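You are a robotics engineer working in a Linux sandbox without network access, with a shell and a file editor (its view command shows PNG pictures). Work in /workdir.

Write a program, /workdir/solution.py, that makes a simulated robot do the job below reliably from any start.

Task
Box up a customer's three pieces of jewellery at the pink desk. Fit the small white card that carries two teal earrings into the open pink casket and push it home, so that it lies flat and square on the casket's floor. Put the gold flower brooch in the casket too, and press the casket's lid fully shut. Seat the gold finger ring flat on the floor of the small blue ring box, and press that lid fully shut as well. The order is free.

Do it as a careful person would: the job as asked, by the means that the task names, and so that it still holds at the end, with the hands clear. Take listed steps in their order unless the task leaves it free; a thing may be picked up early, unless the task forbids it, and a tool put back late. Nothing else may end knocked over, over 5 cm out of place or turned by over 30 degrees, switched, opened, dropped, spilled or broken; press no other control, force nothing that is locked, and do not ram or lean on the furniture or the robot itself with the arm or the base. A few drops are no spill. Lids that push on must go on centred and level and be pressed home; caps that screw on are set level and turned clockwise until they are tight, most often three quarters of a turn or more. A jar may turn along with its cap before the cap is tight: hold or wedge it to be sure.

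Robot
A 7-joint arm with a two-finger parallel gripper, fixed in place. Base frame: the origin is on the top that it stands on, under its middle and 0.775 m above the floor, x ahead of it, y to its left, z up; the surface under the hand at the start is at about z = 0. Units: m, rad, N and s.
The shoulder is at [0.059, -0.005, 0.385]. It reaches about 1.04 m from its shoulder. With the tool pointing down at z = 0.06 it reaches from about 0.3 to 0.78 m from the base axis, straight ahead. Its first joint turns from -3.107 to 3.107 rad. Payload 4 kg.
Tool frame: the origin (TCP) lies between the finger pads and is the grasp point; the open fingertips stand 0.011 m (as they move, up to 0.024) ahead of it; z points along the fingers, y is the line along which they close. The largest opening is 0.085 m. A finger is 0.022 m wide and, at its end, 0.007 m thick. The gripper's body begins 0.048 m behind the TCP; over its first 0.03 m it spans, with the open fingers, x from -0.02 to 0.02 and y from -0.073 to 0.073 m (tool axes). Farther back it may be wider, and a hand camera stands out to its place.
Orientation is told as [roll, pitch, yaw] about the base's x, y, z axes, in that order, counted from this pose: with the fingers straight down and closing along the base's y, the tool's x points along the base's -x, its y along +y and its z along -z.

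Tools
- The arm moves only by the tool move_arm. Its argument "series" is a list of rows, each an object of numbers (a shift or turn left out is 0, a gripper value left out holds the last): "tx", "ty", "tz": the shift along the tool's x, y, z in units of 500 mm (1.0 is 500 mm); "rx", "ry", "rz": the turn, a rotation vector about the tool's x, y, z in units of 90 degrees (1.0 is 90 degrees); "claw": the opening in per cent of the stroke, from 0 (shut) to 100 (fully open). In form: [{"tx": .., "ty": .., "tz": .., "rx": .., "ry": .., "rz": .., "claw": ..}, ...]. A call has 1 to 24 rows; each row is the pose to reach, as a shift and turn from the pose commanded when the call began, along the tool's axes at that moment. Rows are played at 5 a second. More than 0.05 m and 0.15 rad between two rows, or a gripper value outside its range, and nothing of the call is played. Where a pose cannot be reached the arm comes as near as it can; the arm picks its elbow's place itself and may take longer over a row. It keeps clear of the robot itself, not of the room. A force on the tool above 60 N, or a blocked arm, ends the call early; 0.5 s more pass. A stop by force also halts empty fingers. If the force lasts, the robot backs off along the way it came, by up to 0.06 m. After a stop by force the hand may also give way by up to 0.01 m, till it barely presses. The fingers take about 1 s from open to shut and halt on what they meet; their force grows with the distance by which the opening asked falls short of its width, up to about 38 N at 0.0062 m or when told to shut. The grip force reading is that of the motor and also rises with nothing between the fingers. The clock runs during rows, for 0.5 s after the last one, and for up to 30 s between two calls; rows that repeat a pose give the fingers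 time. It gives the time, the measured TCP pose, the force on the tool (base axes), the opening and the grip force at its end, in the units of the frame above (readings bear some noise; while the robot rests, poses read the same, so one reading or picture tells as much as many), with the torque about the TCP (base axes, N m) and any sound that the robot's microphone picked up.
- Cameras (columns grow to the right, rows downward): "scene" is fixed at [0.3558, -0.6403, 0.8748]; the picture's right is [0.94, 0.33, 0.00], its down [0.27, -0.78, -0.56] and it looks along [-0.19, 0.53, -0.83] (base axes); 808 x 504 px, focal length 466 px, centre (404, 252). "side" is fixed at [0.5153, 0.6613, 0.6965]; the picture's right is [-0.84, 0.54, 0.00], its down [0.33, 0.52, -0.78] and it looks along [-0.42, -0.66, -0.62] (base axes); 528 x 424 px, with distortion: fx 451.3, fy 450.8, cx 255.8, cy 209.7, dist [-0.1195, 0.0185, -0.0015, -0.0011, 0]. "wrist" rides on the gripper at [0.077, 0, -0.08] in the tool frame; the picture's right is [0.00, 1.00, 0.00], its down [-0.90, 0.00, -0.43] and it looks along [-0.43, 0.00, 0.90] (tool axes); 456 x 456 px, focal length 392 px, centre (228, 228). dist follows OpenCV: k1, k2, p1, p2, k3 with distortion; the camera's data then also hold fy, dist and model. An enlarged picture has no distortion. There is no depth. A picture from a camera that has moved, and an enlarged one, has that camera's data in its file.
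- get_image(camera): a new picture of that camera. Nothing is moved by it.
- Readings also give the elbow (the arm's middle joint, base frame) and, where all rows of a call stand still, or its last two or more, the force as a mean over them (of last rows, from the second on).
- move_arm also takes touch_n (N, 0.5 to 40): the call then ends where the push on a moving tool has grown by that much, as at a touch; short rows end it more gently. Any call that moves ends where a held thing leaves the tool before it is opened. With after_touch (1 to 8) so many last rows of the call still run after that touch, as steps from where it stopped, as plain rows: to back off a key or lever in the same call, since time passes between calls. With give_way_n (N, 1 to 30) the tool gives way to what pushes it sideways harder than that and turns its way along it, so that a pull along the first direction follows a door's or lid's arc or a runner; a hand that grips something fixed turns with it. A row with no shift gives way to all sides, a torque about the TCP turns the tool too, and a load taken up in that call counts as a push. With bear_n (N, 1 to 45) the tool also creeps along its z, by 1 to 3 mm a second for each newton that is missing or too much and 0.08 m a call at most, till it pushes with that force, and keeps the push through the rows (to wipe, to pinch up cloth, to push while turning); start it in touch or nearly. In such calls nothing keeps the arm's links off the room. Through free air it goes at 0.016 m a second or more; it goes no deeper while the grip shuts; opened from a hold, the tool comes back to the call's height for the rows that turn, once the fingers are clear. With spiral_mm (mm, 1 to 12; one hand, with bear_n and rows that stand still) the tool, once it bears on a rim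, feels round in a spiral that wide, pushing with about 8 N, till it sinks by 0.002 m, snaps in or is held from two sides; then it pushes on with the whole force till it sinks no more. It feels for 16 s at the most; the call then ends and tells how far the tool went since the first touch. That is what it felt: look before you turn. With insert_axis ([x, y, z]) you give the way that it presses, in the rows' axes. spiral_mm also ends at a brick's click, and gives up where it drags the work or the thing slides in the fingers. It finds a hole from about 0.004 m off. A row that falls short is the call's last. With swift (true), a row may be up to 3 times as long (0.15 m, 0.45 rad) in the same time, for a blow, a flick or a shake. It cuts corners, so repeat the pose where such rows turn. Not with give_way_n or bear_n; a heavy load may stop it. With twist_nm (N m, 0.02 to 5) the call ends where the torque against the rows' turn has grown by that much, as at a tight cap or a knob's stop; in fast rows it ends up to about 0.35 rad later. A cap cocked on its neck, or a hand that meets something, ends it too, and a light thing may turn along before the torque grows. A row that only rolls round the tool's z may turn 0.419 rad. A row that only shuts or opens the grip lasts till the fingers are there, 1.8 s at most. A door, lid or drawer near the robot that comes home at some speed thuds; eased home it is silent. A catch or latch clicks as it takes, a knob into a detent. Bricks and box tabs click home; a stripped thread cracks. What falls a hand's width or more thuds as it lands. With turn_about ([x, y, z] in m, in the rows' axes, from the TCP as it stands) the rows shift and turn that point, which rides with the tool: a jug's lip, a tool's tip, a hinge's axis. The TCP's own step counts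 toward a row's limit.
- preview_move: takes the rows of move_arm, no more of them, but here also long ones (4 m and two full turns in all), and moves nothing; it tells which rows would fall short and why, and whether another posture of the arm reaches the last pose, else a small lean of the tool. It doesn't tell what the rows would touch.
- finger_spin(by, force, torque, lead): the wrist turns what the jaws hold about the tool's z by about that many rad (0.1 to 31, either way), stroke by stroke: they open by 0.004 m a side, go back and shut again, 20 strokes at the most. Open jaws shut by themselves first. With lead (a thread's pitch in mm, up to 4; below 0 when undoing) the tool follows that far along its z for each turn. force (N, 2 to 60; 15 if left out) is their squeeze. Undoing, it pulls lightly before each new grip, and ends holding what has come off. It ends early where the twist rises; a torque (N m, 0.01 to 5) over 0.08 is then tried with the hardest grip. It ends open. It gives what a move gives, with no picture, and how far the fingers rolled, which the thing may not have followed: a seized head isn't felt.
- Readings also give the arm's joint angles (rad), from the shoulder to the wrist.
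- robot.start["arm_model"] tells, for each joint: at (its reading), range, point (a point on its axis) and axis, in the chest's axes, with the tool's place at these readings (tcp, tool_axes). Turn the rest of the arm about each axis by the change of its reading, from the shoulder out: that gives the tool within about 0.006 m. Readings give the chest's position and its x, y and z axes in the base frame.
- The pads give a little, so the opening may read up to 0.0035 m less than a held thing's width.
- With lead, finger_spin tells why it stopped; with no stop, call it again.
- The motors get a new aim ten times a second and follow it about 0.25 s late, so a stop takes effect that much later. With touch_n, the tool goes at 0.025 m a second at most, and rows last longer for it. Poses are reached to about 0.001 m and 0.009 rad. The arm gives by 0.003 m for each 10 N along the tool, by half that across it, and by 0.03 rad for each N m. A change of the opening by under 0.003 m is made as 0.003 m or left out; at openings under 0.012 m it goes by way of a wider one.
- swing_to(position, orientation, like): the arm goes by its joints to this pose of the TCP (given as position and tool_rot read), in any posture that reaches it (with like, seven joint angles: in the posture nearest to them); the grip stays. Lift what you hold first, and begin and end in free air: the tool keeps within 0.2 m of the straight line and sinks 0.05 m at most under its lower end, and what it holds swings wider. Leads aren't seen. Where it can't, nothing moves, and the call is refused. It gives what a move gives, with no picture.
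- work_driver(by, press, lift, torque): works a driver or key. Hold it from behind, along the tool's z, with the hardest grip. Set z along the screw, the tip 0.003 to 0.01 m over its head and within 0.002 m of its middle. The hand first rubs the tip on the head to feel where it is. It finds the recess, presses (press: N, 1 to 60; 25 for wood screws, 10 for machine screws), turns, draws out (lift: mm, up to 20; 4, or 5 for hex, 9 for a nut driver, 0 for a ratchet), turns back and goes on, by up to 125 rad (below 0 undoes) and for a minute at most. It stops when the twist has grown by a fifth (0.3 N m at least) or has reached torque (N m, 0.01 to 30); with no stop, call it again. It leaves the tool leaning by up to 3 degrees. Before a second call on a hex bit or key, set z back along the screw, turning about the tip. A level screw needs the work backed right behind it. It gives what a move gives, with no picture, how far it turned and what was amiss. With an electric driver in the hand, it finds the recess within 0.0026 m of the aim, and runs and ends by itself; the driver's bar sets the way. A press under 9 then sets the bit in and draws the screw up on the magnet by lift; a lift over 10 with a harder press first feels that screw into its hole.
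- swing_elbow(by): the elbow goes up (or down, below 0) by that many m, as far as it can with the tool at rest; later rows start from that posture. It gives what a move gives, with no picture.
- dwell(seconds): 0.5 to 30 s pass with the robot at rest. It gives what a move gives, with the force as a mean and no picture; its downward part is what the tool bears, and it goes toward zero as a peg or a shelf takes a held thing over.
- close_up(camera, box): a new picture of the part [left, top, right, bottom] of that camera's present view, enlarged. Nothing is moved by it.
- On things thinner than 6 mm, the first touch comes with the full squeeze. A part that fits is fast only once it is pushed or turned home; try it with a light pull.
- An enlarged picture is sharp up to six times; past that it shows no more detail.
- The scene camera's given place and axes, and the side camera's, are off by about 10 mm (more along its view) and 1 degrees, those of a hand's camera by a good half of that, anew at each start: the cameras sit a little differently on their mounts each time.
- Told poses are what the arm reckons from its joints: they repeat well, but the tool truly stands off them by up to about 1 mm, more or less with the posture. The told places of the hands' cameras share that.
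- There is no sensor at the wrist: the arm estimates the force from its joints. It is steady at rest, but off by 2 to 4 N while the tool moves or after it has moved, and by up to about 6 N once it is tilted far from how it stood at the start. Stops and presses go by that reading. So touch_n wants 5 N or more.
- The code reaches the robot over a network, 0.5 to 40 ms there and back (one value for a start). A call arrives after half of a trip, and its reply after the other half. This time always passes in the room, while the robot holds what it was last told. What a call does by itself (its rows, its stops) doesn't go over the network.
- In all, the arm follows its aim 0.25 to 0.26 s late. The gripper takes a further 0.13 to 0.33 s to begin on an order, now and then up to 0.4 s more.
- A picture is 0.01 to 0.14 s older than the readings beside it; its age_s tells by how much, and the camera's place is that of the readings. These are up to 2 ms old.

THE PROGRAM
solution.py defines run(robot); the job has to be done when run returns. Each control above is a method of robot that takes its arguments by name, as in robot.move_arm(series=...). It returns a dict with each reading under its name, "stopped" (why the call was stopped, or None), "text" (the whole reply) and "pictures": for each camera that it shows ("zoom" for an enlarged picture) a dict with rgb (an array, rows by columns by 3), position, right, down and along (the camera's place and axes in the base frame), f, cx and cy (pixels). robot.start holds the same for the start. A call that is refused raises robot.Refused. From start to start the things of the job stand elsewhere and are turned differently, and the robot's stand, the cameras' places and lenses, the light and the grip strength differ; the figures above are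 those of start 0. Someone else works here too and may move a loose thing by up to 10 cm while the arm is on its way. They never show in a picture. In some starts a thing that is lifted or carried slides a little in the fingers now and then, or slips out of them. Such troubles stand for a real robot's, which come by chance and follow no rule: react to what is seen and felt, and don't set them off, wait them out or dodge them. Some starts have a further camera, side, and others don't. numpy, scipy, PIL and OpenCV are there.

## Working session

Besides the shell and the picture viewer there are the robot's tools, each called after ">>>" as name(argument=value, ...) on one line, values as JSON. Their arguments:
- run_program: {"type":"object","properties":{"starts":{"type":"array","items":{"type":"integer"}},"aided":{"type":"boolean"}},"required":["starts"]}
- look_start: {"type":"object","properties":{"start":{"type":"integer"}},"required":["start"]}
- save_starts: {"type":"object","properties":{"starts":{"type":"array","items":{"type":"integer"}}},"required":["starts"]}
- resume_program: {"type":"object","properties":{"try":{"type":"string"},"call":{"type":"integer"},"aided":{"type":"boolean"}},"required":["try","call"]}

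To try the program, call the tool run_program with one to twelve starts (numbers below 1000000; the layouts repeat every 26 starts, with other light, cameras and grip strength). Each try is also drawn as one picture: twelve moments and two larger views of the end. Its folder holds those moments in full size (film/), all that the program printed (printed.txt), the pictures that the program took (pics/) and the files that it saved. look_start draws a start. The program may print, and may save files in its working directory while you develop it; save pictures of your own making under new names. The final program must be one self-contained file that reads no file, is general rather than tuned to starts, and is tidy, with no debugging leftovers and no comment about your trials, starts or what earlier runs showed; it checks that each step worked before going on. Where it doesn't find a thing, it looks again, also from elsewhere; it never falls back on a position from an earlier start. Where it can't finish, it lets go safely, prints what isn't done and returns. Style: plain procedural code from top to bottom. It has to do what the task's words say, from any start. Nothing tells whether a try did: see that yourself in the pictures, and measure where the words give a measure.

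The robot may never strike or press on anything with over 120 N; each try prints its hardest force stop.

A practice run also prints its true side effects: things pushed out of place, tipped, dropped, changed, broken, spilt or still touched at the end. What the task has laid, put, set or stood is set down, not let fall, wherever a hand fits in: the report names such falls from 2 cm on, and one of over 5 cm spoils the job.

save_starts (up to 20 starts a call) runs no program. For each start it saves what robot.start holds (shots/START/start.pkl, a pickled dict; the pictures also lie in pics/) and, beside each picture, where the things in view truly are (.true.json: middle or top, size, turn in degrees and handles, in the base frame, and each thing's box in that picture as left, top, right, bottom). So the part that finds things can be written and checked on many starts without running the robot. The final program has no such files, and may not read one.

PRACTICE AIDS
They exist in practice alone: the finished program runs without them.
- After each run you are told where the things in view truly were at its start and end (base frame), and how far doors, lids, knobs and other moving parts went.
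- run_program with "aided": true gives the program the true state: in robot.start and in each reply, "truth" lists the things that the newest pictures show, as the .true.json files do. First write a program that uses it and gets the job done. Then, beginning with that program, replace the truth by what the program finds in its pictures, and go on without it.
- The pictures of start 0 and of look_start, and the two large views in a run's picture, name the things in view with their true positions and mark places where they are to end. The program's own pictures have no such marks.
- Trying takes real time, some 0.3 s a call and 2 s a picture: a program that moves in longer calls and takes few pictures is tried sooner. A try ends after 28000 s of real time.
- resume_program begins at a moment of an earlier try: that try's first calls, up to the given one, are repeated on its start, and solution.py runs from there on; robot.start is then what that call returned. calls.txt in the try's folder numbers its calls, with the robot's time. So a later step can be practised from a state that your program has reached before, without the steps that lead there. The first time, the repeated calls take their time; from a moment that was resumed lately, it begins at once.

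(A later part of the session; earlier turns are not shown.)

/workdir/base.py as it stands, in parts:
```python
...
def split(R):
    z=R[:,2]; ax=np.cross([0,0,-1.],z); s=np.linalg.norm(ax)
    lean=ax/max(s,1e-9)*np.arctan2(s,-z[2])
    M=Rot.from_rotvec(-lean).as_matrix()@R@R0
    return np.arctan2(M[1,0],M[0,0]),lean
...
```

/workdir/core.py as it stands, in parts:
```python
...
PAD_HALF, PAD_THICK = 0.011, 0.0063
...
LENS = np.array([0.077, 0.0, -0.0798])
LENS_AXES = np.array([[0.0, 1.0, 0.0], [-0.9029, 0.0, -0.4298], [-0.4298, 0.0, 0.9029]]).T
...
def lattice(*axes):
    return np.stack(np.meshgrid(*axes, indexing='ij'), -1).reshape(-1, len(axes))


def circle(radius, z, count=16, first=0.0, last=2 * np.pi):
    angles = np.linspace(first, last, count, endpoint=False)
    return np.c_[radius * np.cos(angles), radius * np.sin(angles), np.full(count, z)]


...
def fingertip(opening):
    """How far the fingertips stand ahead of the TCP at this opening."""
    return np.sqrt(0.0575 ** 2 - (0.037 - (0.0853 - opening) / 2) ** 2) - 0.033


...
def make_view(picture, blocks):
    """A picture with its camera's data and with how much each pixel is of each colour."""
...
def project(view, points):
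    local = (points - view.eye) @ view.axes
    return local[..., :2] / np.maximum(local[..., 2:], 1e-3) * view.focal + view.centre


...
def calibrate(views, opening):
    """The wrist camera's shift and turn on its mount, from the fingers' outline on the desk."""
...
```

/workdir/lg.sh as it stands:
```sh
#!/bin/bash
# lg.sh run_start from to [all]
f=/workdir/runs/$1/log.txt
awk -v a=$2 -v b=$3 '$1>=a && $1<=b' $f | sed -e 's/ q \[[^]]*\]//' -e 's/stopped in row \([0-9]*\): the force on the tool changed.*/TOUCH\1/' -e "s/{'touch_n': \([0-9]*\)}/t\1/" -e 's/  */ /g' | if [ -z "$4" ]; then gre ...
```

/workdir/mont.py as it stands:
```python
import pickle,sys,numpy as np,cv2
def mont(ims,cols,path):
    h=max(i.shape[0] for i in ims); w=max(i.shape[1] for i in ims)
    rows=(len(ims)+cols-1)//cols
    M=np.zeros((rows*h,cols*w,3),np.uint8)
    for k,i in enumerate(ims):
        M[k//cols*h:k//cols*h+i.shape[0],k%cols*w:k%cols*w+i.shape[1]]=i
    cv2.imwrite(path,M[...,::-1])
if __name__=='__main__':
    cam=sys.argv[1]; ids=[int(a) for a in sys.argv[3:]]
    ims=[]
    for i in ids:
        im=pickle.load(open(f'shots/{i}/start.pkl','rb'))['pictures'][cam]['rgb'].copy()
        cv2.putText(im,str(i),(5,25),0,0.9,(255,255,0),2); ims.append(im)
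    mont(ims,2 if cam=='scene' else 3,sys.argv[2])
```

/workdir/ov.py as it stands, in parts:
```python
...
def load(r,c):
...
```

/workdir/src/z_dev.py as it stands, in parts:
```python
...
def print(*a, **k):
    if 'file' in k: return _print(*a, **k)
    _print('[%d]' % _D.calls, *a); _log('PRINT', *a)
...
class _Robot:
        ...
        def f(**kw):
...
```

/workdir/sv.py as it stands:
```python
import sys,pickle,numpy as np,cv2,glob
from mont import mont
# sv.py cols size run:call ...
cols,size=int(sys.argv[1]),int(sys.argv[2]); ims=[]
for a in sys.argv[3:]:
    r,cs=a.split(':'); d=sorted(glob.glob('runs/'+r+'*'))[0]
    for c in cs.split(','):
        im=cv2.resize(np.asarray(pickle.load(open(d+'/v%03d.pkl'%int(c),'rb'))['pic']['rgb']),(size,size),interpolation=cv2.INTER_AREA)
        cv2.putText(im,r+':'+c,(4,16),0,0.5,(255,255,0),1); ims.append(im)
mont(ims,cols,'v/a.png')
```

View /workdir/v/a.png

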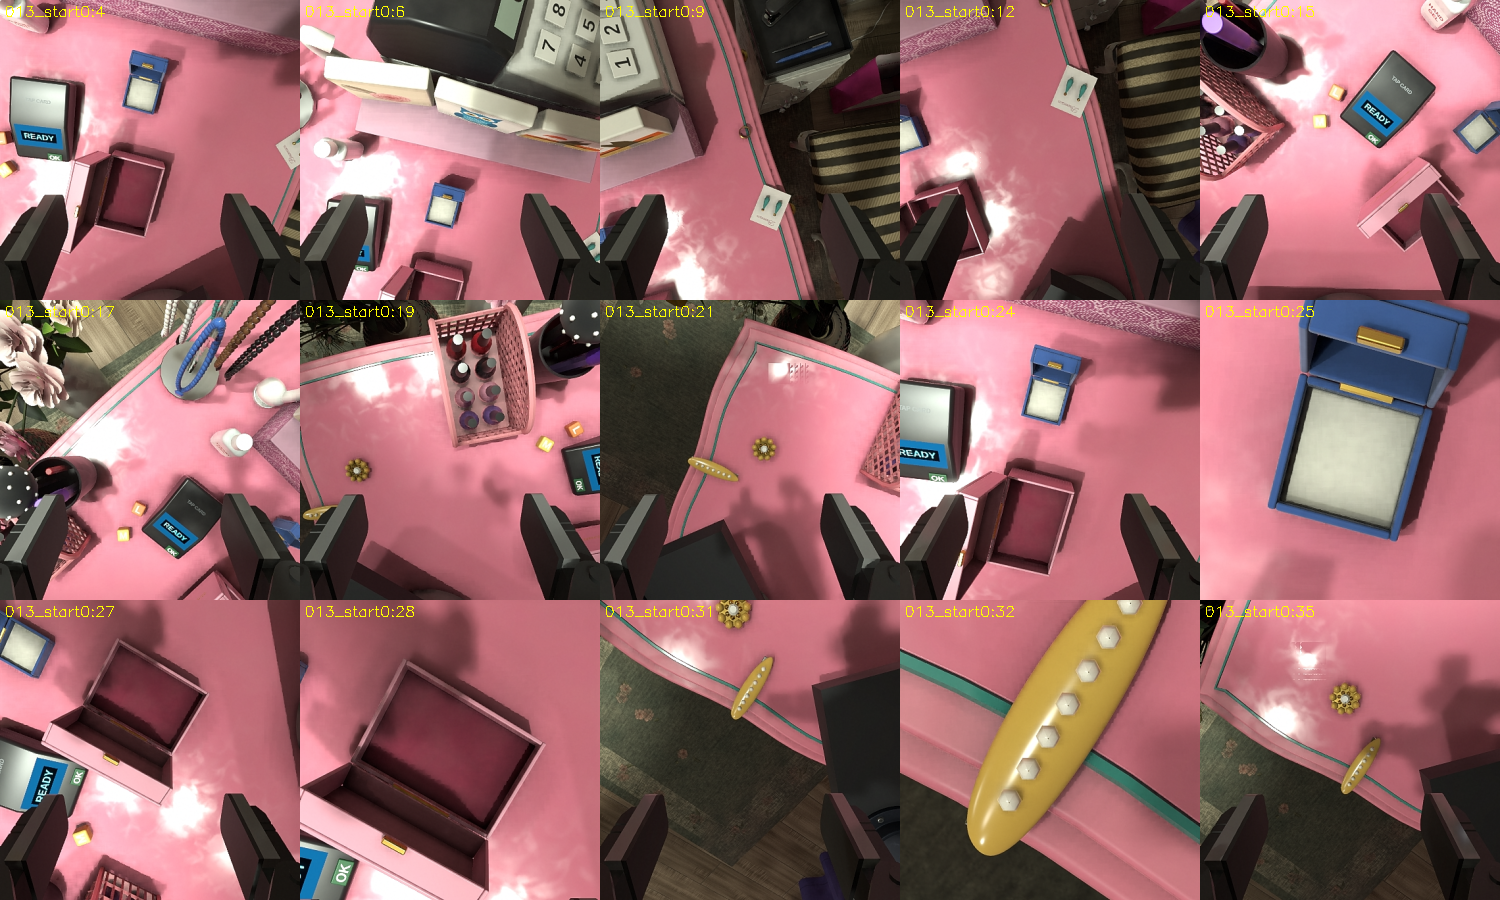

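View /workdir/v/b.png

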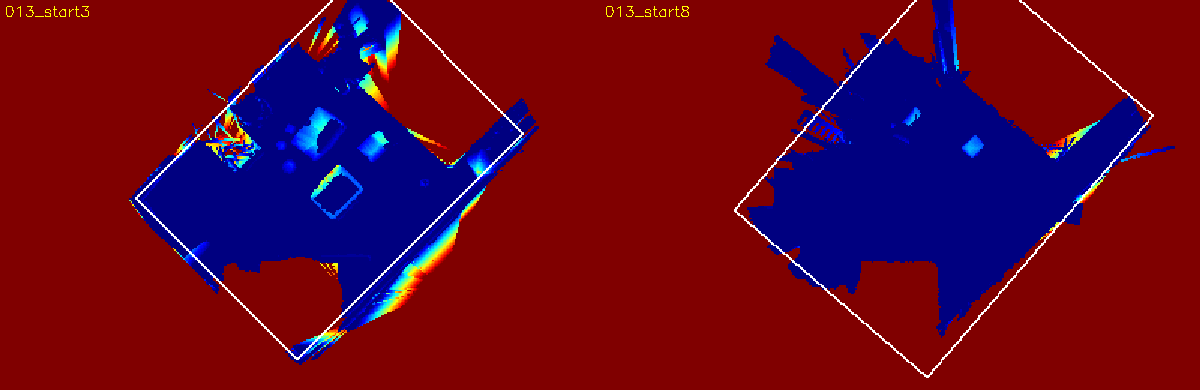

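```bash
cd /workdir && ./lg.sh 013_start0 105 420 | grep -v "choose" | cut -c1-130; echo; grep -h "scan ring score" runs/01[0-3]*/log.txt | awk '{print $6, $0}' | sed 's/\[ */[/g' | awk '{e=$0; sub(/.*err \[/,"",e); split(e,a," "); d=sqrt(a[1]^2+a[2]^2); print (d<5?"T":"F"), $1}' | sort | awk '{s[$1]=s[$1]" "$2} END{for(k in s) print k, s[k]}'
```

```text
105 127.8 PRINT find: the card was not found
105 127.8 >> back_off
105 127.8 >> pick ring
111 144.2 scan ring score 0.70 [0.1146 0.285 0. ] err [-191.4 749. 9. ] z0.003
117 155.0 >> place ring
122 165.3 edges ring box crisp 0.98 moved [ 0.7 -1.4 0.1] err [ 1.2 -0.4 -0.2] z0.012
128 171.7 PRINT pack: the ring did not reach the floor of the ring box
128 171.7 >> back_off
130 175.7 >> find ring box
133 177.5 scan ring box score 1.11 [ 0.4042 -0.1904 5.4978] err [0.2 0.6 1. ] z0.012
133 177.5 edges ring box crisp 0.80 moved [ 0.7 -0.1 -1.9] err [ 0.9 0.5 -0.9] z0.012
133 177.5 >> place ring
136 181.1 edges ring box crisp 0.98 moved [ 1.3 -2.6 0.7] err [ 2.2 -2.2 -0.3] z0.012
142 187.8 PRINT pack: the ring did not reach the floor of the ring box
142 187.8 >> back_off
144 191.9 >> put_back
154 214.0 >> find ring box
159 221.4 scan ring box score 1.25 [ 0.4052 -0.1912 5.4978] err [ 2.2 -1.2 1. ] z0.012
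159 221.4 edges ring box crisp 0.98 moved [ 0.3 0. -1.6] err [ 2.5 -1.1 -0.6] z0.012
159 221.4 >> find ring
163 226.8 scan ring score 0.79 [0.1153 0.2857 0. ] err [-190.7 749.7 9. ] z0.003
163 226.8 scan ring score 0.79 [0.1145 0.2861 0. ] err [-191.5 750.1 9. ] z0.003
163 226.8 >> pick ring
166 237.5 swin 0 {'by': 0.3} [0.2046 0.3016 0.2195] w 0.024 F [-0.2 -0.9 1.1] 
169 241.2 scan ring score 0.70 [0.1109 0.2909 0. ] err [-195.1 754.9 9. ] z0.003
174 249.1 PRINT pack: the fingers met something over the ring
174 249.1 >> back_off
176 252.9 >> find ring box
181 259.9 scan ring box score 1.25 [ 0.4025 -0.1911 5.4978] err [-0.5 -1.1 1. ] z0.012
181 259.9 edges ring box crisp 0.98 moved [ 0.3 -0.3 -1.7] err [-0.3 -1.4 -0.7] z0.012
181 259.9 >> pick ring
185 269.8 scan ring score 0.62 [0.1109 0.2893 0. ] err [-195.1 753.3 9. ] z0.003
186 269.8 >> find ring
190 273.6 scan ring score 0.70 [0.1097 0.2885 0. ] err [-196.3 752.5 9. ] z0.003
193 278.4 scan ring score 0.60 [0.1233 0.2757 0. ] err [-182.7 739.7 9. ] z0.003
196 283.9 PRINT pack: the fingers met something over the ring
196 283.9 >> back_off
198 287.7 >> find ring box
203 296.6 scan ring box score 1.24 [ 0.4027 -0.1914 5.4978] err [-0.3 -1.4 1. ] z0.012
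203 296.6 edges ring box crisp 0.98 moved [-0.5 0.1 -1.7] err [-0.7 -1.3 -0.7] z0.012
203 296.6 >> pick ring
206 304.8 scan ring score 0.55 [0.1161 0.2797 0. ] err [-189.9 743.7 9. ] z0.003
207 304.8 >> find ring
211 308.9 scan ring score 0.70 [0.1097 0.2881 0. ] err [-196.3 752.1 9. ] z0.003
214 314.5 scan ring score 0.58 [0.1213 0.2725 0. ] err [-184.7 736.5 9. ] z0.003
219 321.9 PRINT pack: the fingers met something over the ring
219 321.9 >> back_off
221 325.9 >> find ring box
226 332.3 scan ring box score 1.25 [ 0.4033 -0.1893 5.4978] err [0.3 0.7 1. ] z0.012
226 332.3 edges ring box crisp 0.98 moved [ 0.1 -0.4 -1.6] err [ 0.4 0.2 -0.6] z0.012
226 332.3 >> pick ring
229 339.5 scan ring score 0.64 [0.1229 0.2725 0. ] err [-183.1 736.5 9. ] z0.003
230 339.5 >> find ring
235 343.8 scan ring score 0.70 [0.1109 0.2889 0. ] err [-195.1 752.9 9. ] z0.003
238 355.2 swin 0 {'by': 0.3} [0.1028 0.2825 0.0917] w 0.036 F [0.6 0.2 0.9] 
239 355.2 scan ring score 0.70 [0.1101 0.2893 0. ] err [-195.9 753.3 9. ] z0.003
244 363.6 PRINT pack: the fingers met something over the ring
244 363.6 >> back_off
246 367.6 >> find ring box
248 371.0 swin 0 {'by': 0.3} [0.0863 0.2812 0.2201] w 0.036 F [ 0.9 0.1 -0.3] 
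251 375.5 scan ring box score 1.24 [ 0.4044 -0.1898 5.4978] err [1.4 0.2 1. ] z0.012
251 375.5 edges ring box crisp 0.98 moved [ 0.4 -0.2 -1.6] err [ 1.9 0. -0.6] z0.012
251 375.5 >> pick ring
255 384.9 scan ring score 0.60 [0.1121 0.2885 0. ] err [-193.9 752.5 9. ] z0.003
256 384.9 >> find ring
260 389.1 scan ring score 0.79 [0.1109 0.2909 0. ] err [-195.1 754.9 9. ] z0.003
263 394.0 scan ring score 0.58 [0.1177 0.2825 0. ] err [-188.3 746.5 9. ] z0.003
269 405.0 >> place ring
274 416.5 edges ring box crisp 0.98 moved [-1.8 0.5 0.1] err [ 0.1 0.5 -0.5] z0.012
280 423.2 PRINT pack: the ring did not reach the floor of the ring box
280 423.2 >> back_off
282 427.2 >> put_back
282 427.2 >> unwind
284 430.1 swin 0 {'by': 0.3} [ 0.3068 -0.0832 0.2302] w 0.02 F [ 0.1 -0.4 -1. ] 
292 450.8 >> find ring box
294 454.6 swin 0 {'by': 0.3} [0.0657 0.3677 0.2799] w 0.0236 F [-0.1 -0.9 -1.3] 
296 461.6 swin 0 {'by': 0.3} [ 0.4378 -0.1305 0.2787] w 0.0236 F [-0.7 -0.4 0.1] 
299 462.6 scan ring box score 1.23 [ 0.4061 -0.1915 5.4978] err [ 3.1 -1.5 1. ] z0.012
299 462.6 edges ring box crisp 0.98 moved [-0.6 0.5 -1.6] err [ 2.5 -0.9 -0.6] z0.012
299 462.6 >> find ring
303 468.0 scan ring score 0.74 [0.1145 0.2845 0. ] err [-191.5 748.5 9. ] z0.003
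303 468.0 scan ring score 0.74 [0.1101 0.2917 0. ] err [-195.9 755.7 9. ] z0.003
303 468.0 >> pick ring
305 474.9 swin 0 {'by': 0.3} [0.1315 0.2732 0.2204] w 0.0236 F [-1. -0.6 1.1] 
308 478.4 scan ring score 0.61 [0.1125 0.2861 0. ] err [-193.5 750.1 9. ] z0.003
309 478.4 >> find ring
313 481.3 scan ring score 0.62 [0.1157 0.2797 0. ] err [-190.3 743.7 9. ] z0.003
318 491.9 scan ring score 1.78 [ 0.3056 -0.4631 0. ] err [-0.4 0.9 9. ] z0.003
321 495.9 scan ring score 1.84 [ 0.306 -0.4639 0. ] err [0. 0.1 9. ] z0.003
327 506.7 >> place ring
331 512.8 edges ring box crisp 0.98 moved [-2. 1.1 0.1] err [ 0.5 0.2 -0.5] z0.012
340 527.7 >> lies_well ring
341 527.7 scan ring score 1.88 [ 0.4048 -0.1902 0. ] err [ 0.8 0.8 15. ] z0.015
342 527.7 edges ring box crisp 0.98 moved [ 0.6 -0.2 0.2] err [ 0.1 -0.1 -0.3] z0.012
342 527.7 >> shut ring box
345 536.4 swin 0 {'by': 0.3} [ 0.4268 -0.255 0.2185] w 0.0276 F [ 0.2 0.2 -0.3] 
348 539.0 edges ring box crisp 0.00 moved [0. 0. 0.] err [ 0.1 -0.1 -0.3] z0.012
349 539.0 >> find ring box
351 541.7 swin 0 {'by': 0.3} [ 0.4258 -0.2543 0.2206] w 0.0 F [-0.3 -0.7 -0.9] 
353 546.5 swin 0 {'by': 0.3} [ 0.4308 -0.1431 0.2326] w 0.0 F [ 0. -0.7 -0.6] 
355 546.5 scan ring box score 1.26 [ 0.4051 -0.1911 5.4978] err [ 1.1 -1.1 1. ] z0.012
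355 546.5 edges ring box crisp 0.98 moved [ 0. 0. -1.5] err [ 1.2 -1. -0.5] z0.012
358 552.3 edges ring box crisp 0.00 moved [0. 0. 0.] err [ 1.2 -1. -0.5] z0.012
364 568.6 >> pick brooch
366 572.0 swin 0 {'by': 0.3} [ 0.3729 -0.2042 0.2194] w 0.0 F [ 0.6 -0.3 -0.6] 
368 579.1 swin 0 {'by': 0.3} [0.2106 0.2707 0.2217] w 0.0 F [ 0.4 -0.7 0.2] 
371 583.2 scan brooch score 1.01 [0.2125 0.2699 0. ] err [ 1.5 -1.1 164. ] z0.005
377 594.1 PRINT pack: the fingers closed to 0 mm, which is not the brooch
377 594.1 >> back_off
379 598.0 >> find casket
384 603.1 scan casket score 1.48 [ 0.2847 -0.0992 0.7854] err [ 1.7 -0.2 0. ] z0.024
384 603.1 edges casket crisp 0.82 moved [-0.1 0.1 -0.6] err [ 1.6 -0.2 -0.6] z0.024
384 603.1 >> find brooch
387 606.8 scan brooch score 0.03 [0.1925 0.2499 0. ] err [-73.5 -35.1 166. ] z0.005
391 609.1 scan brooch score 0.03 [0.1921 0.2527 0. ] err [-73.9 -32.3 166. ] z0.005
395 611.6 scan brooch score 0.93 [0.2666 0.2856 0. ] err [ 0.6 0.6 166. ] z0.005
395 611.6 >> pick brooch
398 615.5 scan brooch score 1.03 [0.267 0.2844 0. ] err [ 1. -0.6 166. ] z0.005
404 626.5 >> place brooch
408 634.2 edges casket crisp 0.75 moved [-0.9 -0.6 0.3] err [ 0.8 -0.8 -0.3] z0.024
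414 645.8 >> lies_well brooch
415 645.8 scan brooch score 0.99 [ 0.2898 -0.1024 0. ] err [ 1.8 -1.4 -71. ] z0.029
416 645.8 edges casket crisp 0.72 moved [ 0. 0.2 -0.1] err [ 0.8 -0.6 -0.3] z0.024
416 645.8 >> nudge_brooch
416 645.8 >> shove casket

F  0.04 0.04 0.04 0.04 0.05 0.05 0.05 0.05 0.05 0.05 0.05 0.05 0.05 0.05 0.05 0.11 0.11 0.11 0.14 0.16 0.23 0.55 0.58 0.58 0.60 0.60 0.61 0.62 0.62 0.64 0.70 0.70 0.70 0.70 0.70 0.70 0.74 0.74 0.79 0.79 0.79 0.79 1.25 1.31 1.31 1.35 1.50 1.52 1.56 1.59 1.64 1.67 1.79 1.87 1.93 1.97 2.08 2.08
T  0.26 0.45 0.78 0.90 1.15 1.20 1.24 1.27 1.28 1.32 1.33 1.37 1.51 1.55 1.58 1.59 1.63 1.70 1.71 1.71 1.71 1.73 1.73 1.74 1.75 1.75 1.75 1.78 1.79 1.83 1.83 1.83 1.84 1.84 1.84 1.85 1.85 1.86 1.86 1.87 1.87 1.88 1.88 1.88 1.89 1.90 1.92 1.93 1.93 1.94 1.94 1.95 1.95 1.96 1.96 1.96 1.96 1.98 1.98 1.98 2.00 2.01 2.01 2.01 2.01 2.02 2.03 2.06 2.07 2.07 2.11
```

```bash
cd /workdir && ./lg.sh 013_start8 28 300 | cut -c1-140
```

```text
 30 30.2 scan casket score 0.61 [ 0.2762 -0.0837 0.4363] err [ -6.8 15.3 -20. ] z0.024
 30 30.2 choose 0.52 own 0.31 crowd [0.] head 61 pitch 5 roll 12 r 0.326 az -29 tw 89
 34 40.4 swin 0 {'by': 0.3} [ 0.3088 -0.1114 0.2799] w 0.0705 F [-0.5 0. -1.8] 
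 37 41.3 scan casket score 0.56 [ 0.2842 -0.0847 0.4363] err [ 1.2 14.3 -20. ] z0.024
 37 41.3 choose 0.64 own 0.55 crowd [0.] head -30 pitch -5 roll -0 r 0.309 az -24 tw -6
 42 46.4 scan casket score 1.00 [ 0.2857 -0.1084 0.7854] err [ 2.7 -9.4 0. ] z0.024
 42 46.4 edges casket crisp 0.66 moved [-3.1 -1. -1.1] err [ -0.4 -10.4 -1.1] z0.024
 42 46.4 >> find ring
 42 46.4 choose 0.09 own 0.00 crowd [0.] head 225 pitch 15 roll -0 r 0.278 az -27 tw -108
 46 52.0 scan ring score 1.97 [ 0.2115 -0.2179 0. ] err [ -9.5 3.1 -34. ] z0.003
 46 52.0 >> find brooch
 46 52.0 choose 0.17 own 0.00 crowd [0.] head 270 pitch 15 roll -0 r 0.248 az 44 tw -134
 50 55.8 scan brooch score 1.11 [0.2207 0.029 0. ] err [ -8.3 -5. -50. ] z0.005
 50 55.8 >> find card
 50 55.8 choose 0.20 own 0.12 crowd [0.] head 270 pitch 25 roll -0 r 0.345 az -46 tw -44
 54 64.4 scan card score 1.09 [ 0.2985 -0.4597 4.4506] err [-7.5 -1.7 -2. ] z0.005
 54 64.4 edges card crisp 0.95 moved [-1.1 -2. 0.5] err [-8.6 -3.7 -1.5] z0.005
 54 64.4 >> pick ring
 54 64.4 choose 2.00 own 1.97 crowd [0. 0.] head -70 pitch -5 roll -0 r 0.291 az -57 tw -13
 58 70.4 scan ring score 2.08 [ 0.2167 -0.2271 0. ] err [ -4.3 -6.1 -34. ] z0.003
 58 70.4 choose 1.97 own 1.97 crowd [0. 0.] head -70 pitch -5 roll -0 r 0.302 az -57 tw -13
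 60 71.1 scan ring score 2.08 [ 0.2167 -0.2263 0. ] err [ -4.3 -5.3 -34. ] z0.003
 66 81.8 PRINT pack: the fingers closed to 0 mm, which is not the ring
 66 81.8 >> back_off
 68 85.8 >> find ring box
 68 85.8 choose 0.01 own 0.00 crowd [0.] head -45 pitch 15 roll -0 r 0.270 az -23 tw -22
 72 88.8 scan ring box score 1.01 [ 0.4008 -0.199 5.4105] err [-2.2 -8. -5. ] z0.012
 72 88.8 edges ring box crisp 0.97 moved [0.1 0. 3.7] err [-2.1 -8. -1.3] z0.012
 72 88.8 >> find ring
 72 88.8 choose 0.06 own 0.00 crowd [0.] head 240 pitch 15 roll -0 r 0.249 az -26 tw -94
 75 91.9 scan ring score 1.93 [ 0.2167 -0.2159 0. ] err [ -8.3 1.1 -35. ] z0.003
 75 91.9 >> pick ring
 75 91.9 choose 2.22 own 2.21 crowd [0. 0.] head 240 pitch 10 roll -0 r 0.250 az -43 tw -77
 78 95.4 scan ring score 1.87 [ 0.2191 -0.2159 0. ] err [ -5.9 1.1 -35. ] z0.003
 84 105.9 >> place ring
 84 105.9 choose 4.59 own 0.60 crowd [0. 0. 0.65] head -46 pitch 10 roll -0 r 0.343 az -28 tw -18
 86 109.3 edges ring box crisp 0.49 moved [-4.2 3.7 0.3] err [-6.3 -4.2 -1. ] z0.012
 87 109.3 >> find ring box
 87 109.3 choose 0.00 own -0.00 crowd [0.] head -45 pitch 9 roll -0 r 0.287 az -25 tw -20
 89 112.4 PRINT pack: the ring slipped out of the fingers
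 89 112.4 >> back_off
 89 112.4 >> find ring box
 89 112.4 choose 0.00 own 0.00 crowd [0.] head -45 pitch 15 roll -0 r 0.268 az -23 tw -22
 92 113.3 scan ring box score 1.01 [ 0.4009 -0.2 5.4978] err [-2.1 -9. 0. ] z0.012
 92 113.3 edges ring box crisp 0.97 moved [-0.1 -0. -1.2] err [-2.3 -9. -1.2] z0.012
 92 113.3 >> find ring
 92 113.3 choose 0.07 own 0.00 crowd [0.] head 255 pitch 15 roll -0 r 0.329 az -4 tw -101
 95 115.9 scan ring score 0.11 [ 0.3349 -0.1327 0. ] err [-87.1 -25.7 90. ] z0.003
 95 115.9 scan ring score 0.16 [ 0.3285 -0.1243 0. ] err [-93.5 -17.3 90. ] z0.003
 95 115.9 choose 0.01 own 0.00 crowd [0.] head 225 pitch 15 roll -0 r 0.278 az -27 tw -108
 98 117.7 scan ring score 0.05 [ 0.2243 -0.2103 0. ] err [-197.7 -103.3 90. ] z0.003
 98 117.7 choose 0.43 own 0.42 crowd [0.] head 194 pitch 5 roll -12 r 0.389 az -56 tw -110
102 120.3 scan ring score 0.05 [ 0.2215 -0.2003 0. ] err [-200.5 -93.3 90. ] z0.003
102 120.3 choose 0.39 own 0.38 crowd [0.] head 220 pitch 25 roll -11 r 0.423 az -23 tw -115
106 122.9 scan ring score 0.05 [ 0.1987 -0.2326 0. ] err [-223.3 -125.6 90. ] z0.003
106 122.9 choose 0.53 own 0.52 crowd [0.] head 180 pitch -5 roll -0 r 0.256 az -67 tw -113
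111 126.8 scan ring score 0.05 [ 0.2075 -0.2458 0. ] err [-214.5 -138.8 90. ] z0.003
111 126.8 choose 0.12 own 0.12 crowd [0.] head 270 pitch 25 roll -0 r 0.269 az 25 tw -115
115 131.3 scan ring score 0.23 [ 0.3106 -0.093 0. ] err [-111.4 14. 90. ] z0.003
115 131.3 choose 0.13 own 0.12 crowd [0.] head 270 pitch 25 roll -0 r 0.375 az 17 tw -107
118 132.9 scan ring score 1.25 [ 0.4139 -0.1119 0. ] err [-8.1 -4.9 90. ] z0.003
118 132.9 >> pick ring
118 132.9 choose 3.91 own 2.43 crowd [0. 0.17] head 120 pitch 10 roll -0 r 0.412 az -23 tw 143
121 144.2 swin 0 {'by': 0.3} [ 0.4311 -0.141 0.2199] w 0.0 F [-0.3 -0.6 -2.4] 
124 147.8 scan ring score 1.31 [ 0.4263 -0.1031 0. ] err [ 4.3 3.9 90. ] z0.003
124 147.8 choose 3.70 own 2.83 crowd [0. 0.12] head 100 pitch 25 roll -0 r 0.455 az -31 tw 131
128 150.7 scan ring score 1.31 [ 0.4271 -0.1059 0. ] err [ 5.1 1.1 90. ] z0.003
131 155.5 PRINT pack: the fingers met something over the ring
131 155.5 >> back_off
133 159.5 >> find ring box
133 159.5 choose 0.02 own 0.00 crowd [0.] head 60 pitch 15 roll -0 r 0.418 az -49 tw 109
137 162.7 scan ring box score 1.00 [ 0.4127 -0.19 5.4978] err [9.7 1. 0. ] z0.012
137 162.7 edges ring box crisp 0.97 moved [ 0.8 -0.3 -1.1] err [10.5 0.7 -1.1] z0.012
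137 162.7 >> pick ring
137 162.7 choose 5.90 own 2.57 crowd [0. 0.47] head 120 pitch 15 roll -0 r 0.443 az -23 tw 143
140 168.0 scan ring score 1.35 [ 0.4259 -0.1035 0. ] err [ 3.9 3.5 90. ] z0.003
145 175.6 PRINT pack: the fingers met something over the ring
145 175.6 >> back_off
147 179.6 >> find ring box
147 179.6 choose 0.03 own 0.00 crowd [0.] head 60 pitch 15 roll -0 r 0.419 az -47 tw 107
151 183.0 scan ring box score 1.02 [ 0.4115 -0.1903 5.4978] err [8.5 0.7 0. ] z0.012
151 183.0 edges ring box crisp 0.97 moved [-0.2 -0.4 -1.2] err [ 8.3 0.3 -1.2] z0.012
151 183.0 >> pick ring
151 183.0 choose 4.16 own 2.92 crowd [0. 0.] head 120 pitch 25 roll -0 r 0.485 az -27 tw 147
155 192.0 scan ring score 1.73 [ 0.4263 -0.1047 0. ] err [ 4.3 2.3 90. ] z0.003
165 207.8 >> place ring
165 207.8 choose 4.54 own 0.60 crowd [0. 0. 0.63] head -46 pitch 25 roll -0 r 0.278 az -20 tw -26
168 216.1 PRINT pack: the ring slipped out of the fingers
168 216.1 >> back_off
170 220.1 >> find ring box
170 220.1 choose 0.01 own 0.00 crowd [0.] head -30 pitch 15 roll -0 r 0.266 az -28 tw -2
172 222.7 swin 0 {'by': 0.3} [ 0.3746 -0.1442 0.2202] w 0.0 F [-1. 1.3 -2.7] 
176 224.3 scan ring box score 1.01 [ 0.4023 -0.1997 5.4978] err [-0.7 -8.7 0. ] z0.012
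176 224.3 edges ring box crisp 0.97 moved [-0.3 0.1 -1.3] err [-1. -8.6 -1.3] z0.012
176 224.3 >> find ring
176 224.3 choose 0.02 own 0.00 crowd [0.] head -15 pitch 15 roll -0 r 0.249 az -33 tw 18
179 225.7 scan ring score 0.11 [ 0.3839 -0.1698 0. ] err [ -13.1 29.2 -167. ] z0.019
179 225.7 choose 0.07 own 0.00 crowd [0.] head 15 pitch 15 roll -0 r 0.256 az -85 tw 100
183 228.6 scan ring score 0.05 [ 0.2335 -0.2111 0. ] err [-163.5 -12.1 -167. ] z0.019
183 228.6 choose 0.43 own 0.42 crowd [0.] head 46 pitch 5 roll 12 r 0.388 az -58 tw 103
186 230.5 scan ring score 0.04 [ 0.2335 -0.2047 0. ] err [-163.5 -5.7 -167. ] z0.019
186 230.5 choose 0.30 own 0.30 crowd [0.] head 20 pitch 25 roll 11 r 0.404 az -94 tw 111
190 233.0 scan ring score 0.04 [ 0.2355 -0.2166 0. ] err [-161.5 -17.6 -167. ] z0.019
190 233.0 choose 0.55 own 0.48 crowd [0.] head 75 pitch -5 roll -0 r 0.249 az -47 tw 122
195 237.1 scan ring score 0.04 [ 0.2147 -0.2314 0. ] err [-182.3 -32.4 -167. ] z0.019
195 237.1 choose 0.22 own 0.19 crowd [0.] head 33 pitch 15 roll 12 r 0.467 az -53 tw 85
199 240.1 scan ring score 1.52 [ 0.4056 -0.202 0. ] err [ 8.6 -3. -167. ] z0.019
199 240.1 >> lies_well ring
200 240.1 scan ring score 1.50 [ 0.4056 -0.202 0. ] err [ 8.6 -3. -167. ] z0.019
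201 240.1 edges ring box crisp 0.33 moved [ 6. 1.9 -0.3] err [ 5. -6.7 -1.5] z0.012
202 240.1 >> find ring box
202 240.1 choose 0.00 own 0.00 crowd [0.] head 30 pitch 15 roll -0 r 0.350 az -50 tw 80
205 241.4 scan ring box score 1.06 [ 0.411 -0.1946 5.4978] err [ 8. -3.6 0. ] z0.012
205 241.4 edges ring box crisp 0.97 moved [ 0.1 -0.1 -1.2] err [ 8.1 -3.7 -1.2] z0.012
205 241.4 >> shut ring box
205 241.4 choose 2.64 own 1.16 crowd [0.12 0.12 0. 0. 0. 0. 0. 0. 0. 0. 0.19] head 119 pitch -5 roll -5 r 0.365 az -31 tw 150
208 247.0 edges ring box crisp 0.65 moved [1.7 6.5 0. ] err [ 9.7 2.9 -1.2] z0.012
209 247.0 >> find ring box
209 247.0 choose 0.04 own 0.00 crowd [0.] head 60 pitch 15 roll -0 r 0.421 az -47 tw 107
213 250.8 scan ring box score 1.03 [ 0.4121 -0.1907 5.4978] err [9.1 0.3 0. ] z0.012
213 250.8 edges ring box crisp 0.97 moved [-0.2 0.3 -1.2] err [ 8.9 0.6 -1.2] z0.012
213 250.8 choose 2.21 own 1.70 crowd [0.04 0.04 0. 0. 0. 0. 0. 0. 0. 0. 0.01] head 104 pitch 0 roll -15 r 0.345 az -38 tw 142
216 255.1 edges ring box crisp 0.64 moved [-4.6 6.1 -0.1] err [ 4.2 6.7 -1.3] z0.012
222 271.3 >> pick brooch
222 271.3 choose 0.83 own 0.69 crowd [0. 0.] head -10 pitch -20 roll -0 r 0.265 az 2 tw -12
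227 281.1 scan brooch score 1.04 [0.2315 0.0266 0. ] err [ 2.5 -7.4 -50. ] z0.005
227 281.1 choose 0.55 own 0.55 crowd [0. 0.] head -10 pitch -15 roll -0 r 0.250 az 3 tw -13
230 282.6 scan brooch score 1.07 [0.2295 0.027 0. ] err [ 0.5 -7. -50. ] z0.005
236 293.2 >> place brooch
236 293.2 choose 0.07 own 0.00 crowd [0. 0. 0.] head 234 pitch -15 roll -0 r 0.251 az -44 tw -82
240 300.6 edges casket crisp 0.55 moved [-4.8 4. -0.1] err [-5.1 -6.4 -1.2] z0.024
241 300.6 >> find casket
241 300.6 choose 0.02 own -0.00 crowd [0.] head 255 pitch 9 roll -0 r 0.252 az -0 tw -105
245 303.8 scan casket score 0.73 [ 0.2626 -0.1104 0.3491] err [-20.4 -11.4 -25. ] z0.024
245 303.8 edges casket crisp 0.39 moved [ 3.8 2.1 10.9] err [-16.6 -9.3 -14.1] z0.024
245 303.8 choose 0.07 own 0.04 crowd [0. 0. 0.] head 241 pitch -15 roll -0 r 0.248 az -47 tw -72
248 307.7 edges casket crisp 0.29 moved [4.6 3.5 3.5] err [-12. -5.8 -10.7] z0.024
249 307.7 >> find casket
249 307.7 choose 0.06 own -0.00 crowd [0.] head 240 pitch 9 roll -0 r 0.263 az -2 tw -118
253 310.9 scan casket score 0.90 [ 0.2584 -0.1113 0.6109] err [-24.6 -12.3 -10. ] z0.024
253 310.9 edges casket crisp 0.45 moved [5.6 1.9 5.1] err [-19. -10.4 -4.9] z0.024
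253 310.9 choose 0.09 own 0.04 crowd [0. 0. 0.] head 250 pitch -15 roll -0 r 0.247 az -46 tw -64
256 314.6 edges casket crisp 0.46 moved [ 1.2 -3.5 3.8] err [-17.8 -13.8 -1.1] z0.024
261 322.1 PRINT pack: the brooch did not reach the floor of the casket
261 322.1 >> back_off
263 326.1 >> find casket
263 326.1 choose 0.15 own 0.00 crowd [0.] head 60 pitch 9 roll -0 r 0.254 az -54 tw 114
267 333.8 scan casket score 0.89 [ 0.28 -0.1114 0.6109] err [ -3. -12.4 -10. ] z0.024
267 333.8 edges casket crisp 0.54 moved [4.9 0.3 9. ] err [ 1.9 -12.1 -1. ] z0.024
267 333.8 >> place brooch
267 333.8 choose 0.48 own 0.19 crowd [0. 0. 0.] head 225 pitch -15 roll -2 r 0.255 az -45 tw -91
271 348.6 edges casket crisp 0.49 moved [-5.8 7.3 0.1] err [-3.9 -4.8 -1. ] z0.024
272 348.6 >> find casket
272 348.6 choose 0.13 own -0.00 crowd [0.] head 240 pitch 9 roll -0 r 0.282 az -3 tw -117
275 351.0 scan casket score 0.71 [ 0.2729 -0.0981 0.7854] err [-10.1 0.9 0. ] z0.024
275 351.0 edges casket crisp 0.82 moved [-0.7 -2.9 -1.3] err [-10.8 -1.9 -1.3] z0.024
275 351.0 choose 0.67 own 0.19 crowd [0. 0. 0.] head 234 pitch -15 roll -2 r 0.252 az -44 tw -82
278 354.9 edges casket crisp 0.57 moved [3.1 0.1 0.3] err [-7.7 -1.9 -1. ] z0.024
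282 361.8 PRINT pack: the brooch did not reach the floor of the casket
282 361.8 >> back_off
284 365.8 >> put_back
293 385.1 >> find casket
293 385.1 choose 0.09 own 0.00 crowd [0.] head 255 pitch 15 roll -0 r 0.251 az 6 tw -111
298 390.7 scan casket score 0.74 [ 0.2623 -0.1129 0.6109] err [-20.7 -13.9 -10. ] z0.024
298 390.7 edges casket crisp 0.49 moved [4.6 0.2 8.7] err [-16. -13.6 -1.3] z0.024
298 390.7 >> find brooch
298 390.7 choose 0.19 own 0.19 crowd [0.] head -78 pitch 15 roll -12 r 0.306 az 37 tw -113
```

```bash
cd /workdir && grep -h " fix " runs/01[0-3]*/log.txt; cat > cf.py <<'EOF'
import sys,pickle,numpy as np,cv2,glob,re
from mont import mont
import importlib,core
from core import *
def survey_views(r):
    d='runs/'+r; n=int([l for l in open(d+'/log.txt') if ' fix ' in l][0].split()[0])
    vs=[pickle.load(open(f,'rb')) for f in sorted(glob.glob(d+'/v*.pkl')) if int(f[-7:-4])<=n]
    return [make_view(v['pic'],v['blocks']) for v in vs], vs[-1]['opening']
if __name__=='__main__':
    ims=[]
    for r in sys.argv[1:]:
        views,op=survey_views(r); fix=calibrate(views,op); print(r,len(views),fix.round(4))
        red=np.max([v.rgb[...,0]-v.rgb[...,1] for v in views],0)
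        im=np.clip(red/np.median(red)*180,0,255).astype(np.uint8); im=cv2.cvtColor(im,cv2.COLOR_GRAY2RGB)
        desk=cv2.GaussianBlur(red,(0,0),0.7)>0.55*np.median(red); im[~desk,2]=150
        im=cv2.resize(im[256:],None,fx=1.6,fy=1.6,interpolation=cv2.INTER_NEAREST)
        inner,tip=op/2,fingertip(op)
        o=np.vstack([lattice([PAD_HALF], inner + np.linspace(0.001, 0.005, 6), [tip - 0.0039]),lattice(np.linspace(-0.004, 0.004, 6), [inner], [tip]),lattice([-PAD_HALF], [inner], tip - np.linspace(0.007, 0.022, 8)),lattice([PAD_HALF], [inner + PAD_THICK], tip - np.linspace(0.0045, 0.0065, 2))]); o=np.vstack([o,o*[1,-1,1]])
        lens=Record(eye=LENS+fix[:3],axes=Rotation.from_rotvec(fix[3:]).as_matrix()@LENS_AXES,focal=views[0].focal,centre=views[0].centre)
        for p in (project(lens,o)-[0,256]+0.5)*1.6: cv2.circle(im,(int(p[0]),int(p[1])),1,(255,0,0),-1)
        cv2.putText(im,r,(4,16),0,0.5,(255,255,0),1); ims.append(im)
    mont(ims,2,'v/b.png')
EOF
python3 cf.py 013_start8 013_start0 013_start3 013_start4 013_start6 013_start7; python3 sv.py 4 380 013_start8:$(ls runs/013_start8/v*.pkl | head -8 | sed 's/.*v0*\([0-9]*\).pkl/\1/' | paste -sd,)
```

```text
 19  18.4   fix [ 0.0035 -0.0008 -0.007  -0.0031  0.0004  0.006 ]
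 24  31.1   fix [-0.0017 -0.0024 -0.0006 -0.0051 -0.0002  0.009 ]
 24  28.8   fix [ 0.0018 -0.0029  0.0015  0.0048  0.0007 -0.0074]
 12  14.8   fix [ 0.0034 -0.0007 -0.005   0.0077  0.0007 -0.0073]
 16  17.8   fix [ 0.0031 -0.0014  0.0032  0.0031  0.0007 -0.0046]
 29  35.6   fix [-0.0052 -0.0042  0.0141  0.0045  0.0008 -0.0057]
 29  26.3   fix [ 0.0035 -0.0008 -0.007  -0.0029  0.0005  0.0057]
 34  38.1   fix [ 0.0032 -0.0011 -0.0048  0.0047  0.0005 -0.0084]
 22  27.5   fix [-0.0058 -0.0064  0.001  -0.003  -0.0005  0.0059]
 40  45.9   fix [-0.0052 -0.0041  0.0141  0.0045  0.0007 -0.0047]
 21  23.6   fix [-0.0029  0.0023  0.0027 -0.0051 -0.0003  0.0027]
 28  32.9   fix [-0.0006 -0.0045  0.0021 -0.0023  0.0003  0.003 ]
 26  29.4   fix [ 0.0049  0.001  -0.0062  0.0019  0.0004 -0.0027]
 23  26.9   fix [ 0.0045  0.0005 -0.0029  0.0005  0.0008 -0.0002]
 24  29.0   fix [-0.0077 -0.0077  0.01   -0.0032 -0.0005  0.0086]
  7   8.6   fix [ 0.0109 -0.0003 -0.0195 -0.0224  0.0005  0.0189]
013_start8 2 [ 0.0109 -0.0003 -0.0195 -0.0224  0.0005  0.0189]
013_start0 8 [-0.0029  0.0023  0.0027 -0.0051 -0.0003  0.0027]
013_start3 10 [-0.0006 -0.0045  0.0021 -0.0023  0.0003  0.003 ]
013_start4 9 [ 0.0049  0.001  -0.0062  0.0019  0.0004 -0.0027]
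013_start6 9 [ 0.0045  0.0005 -0.0029  0.0005  0.0008 -0.0002]
013_start7 9 [-0.0077 -0.0077  0.01   -0.0032 -0.0005  0.0086]
```

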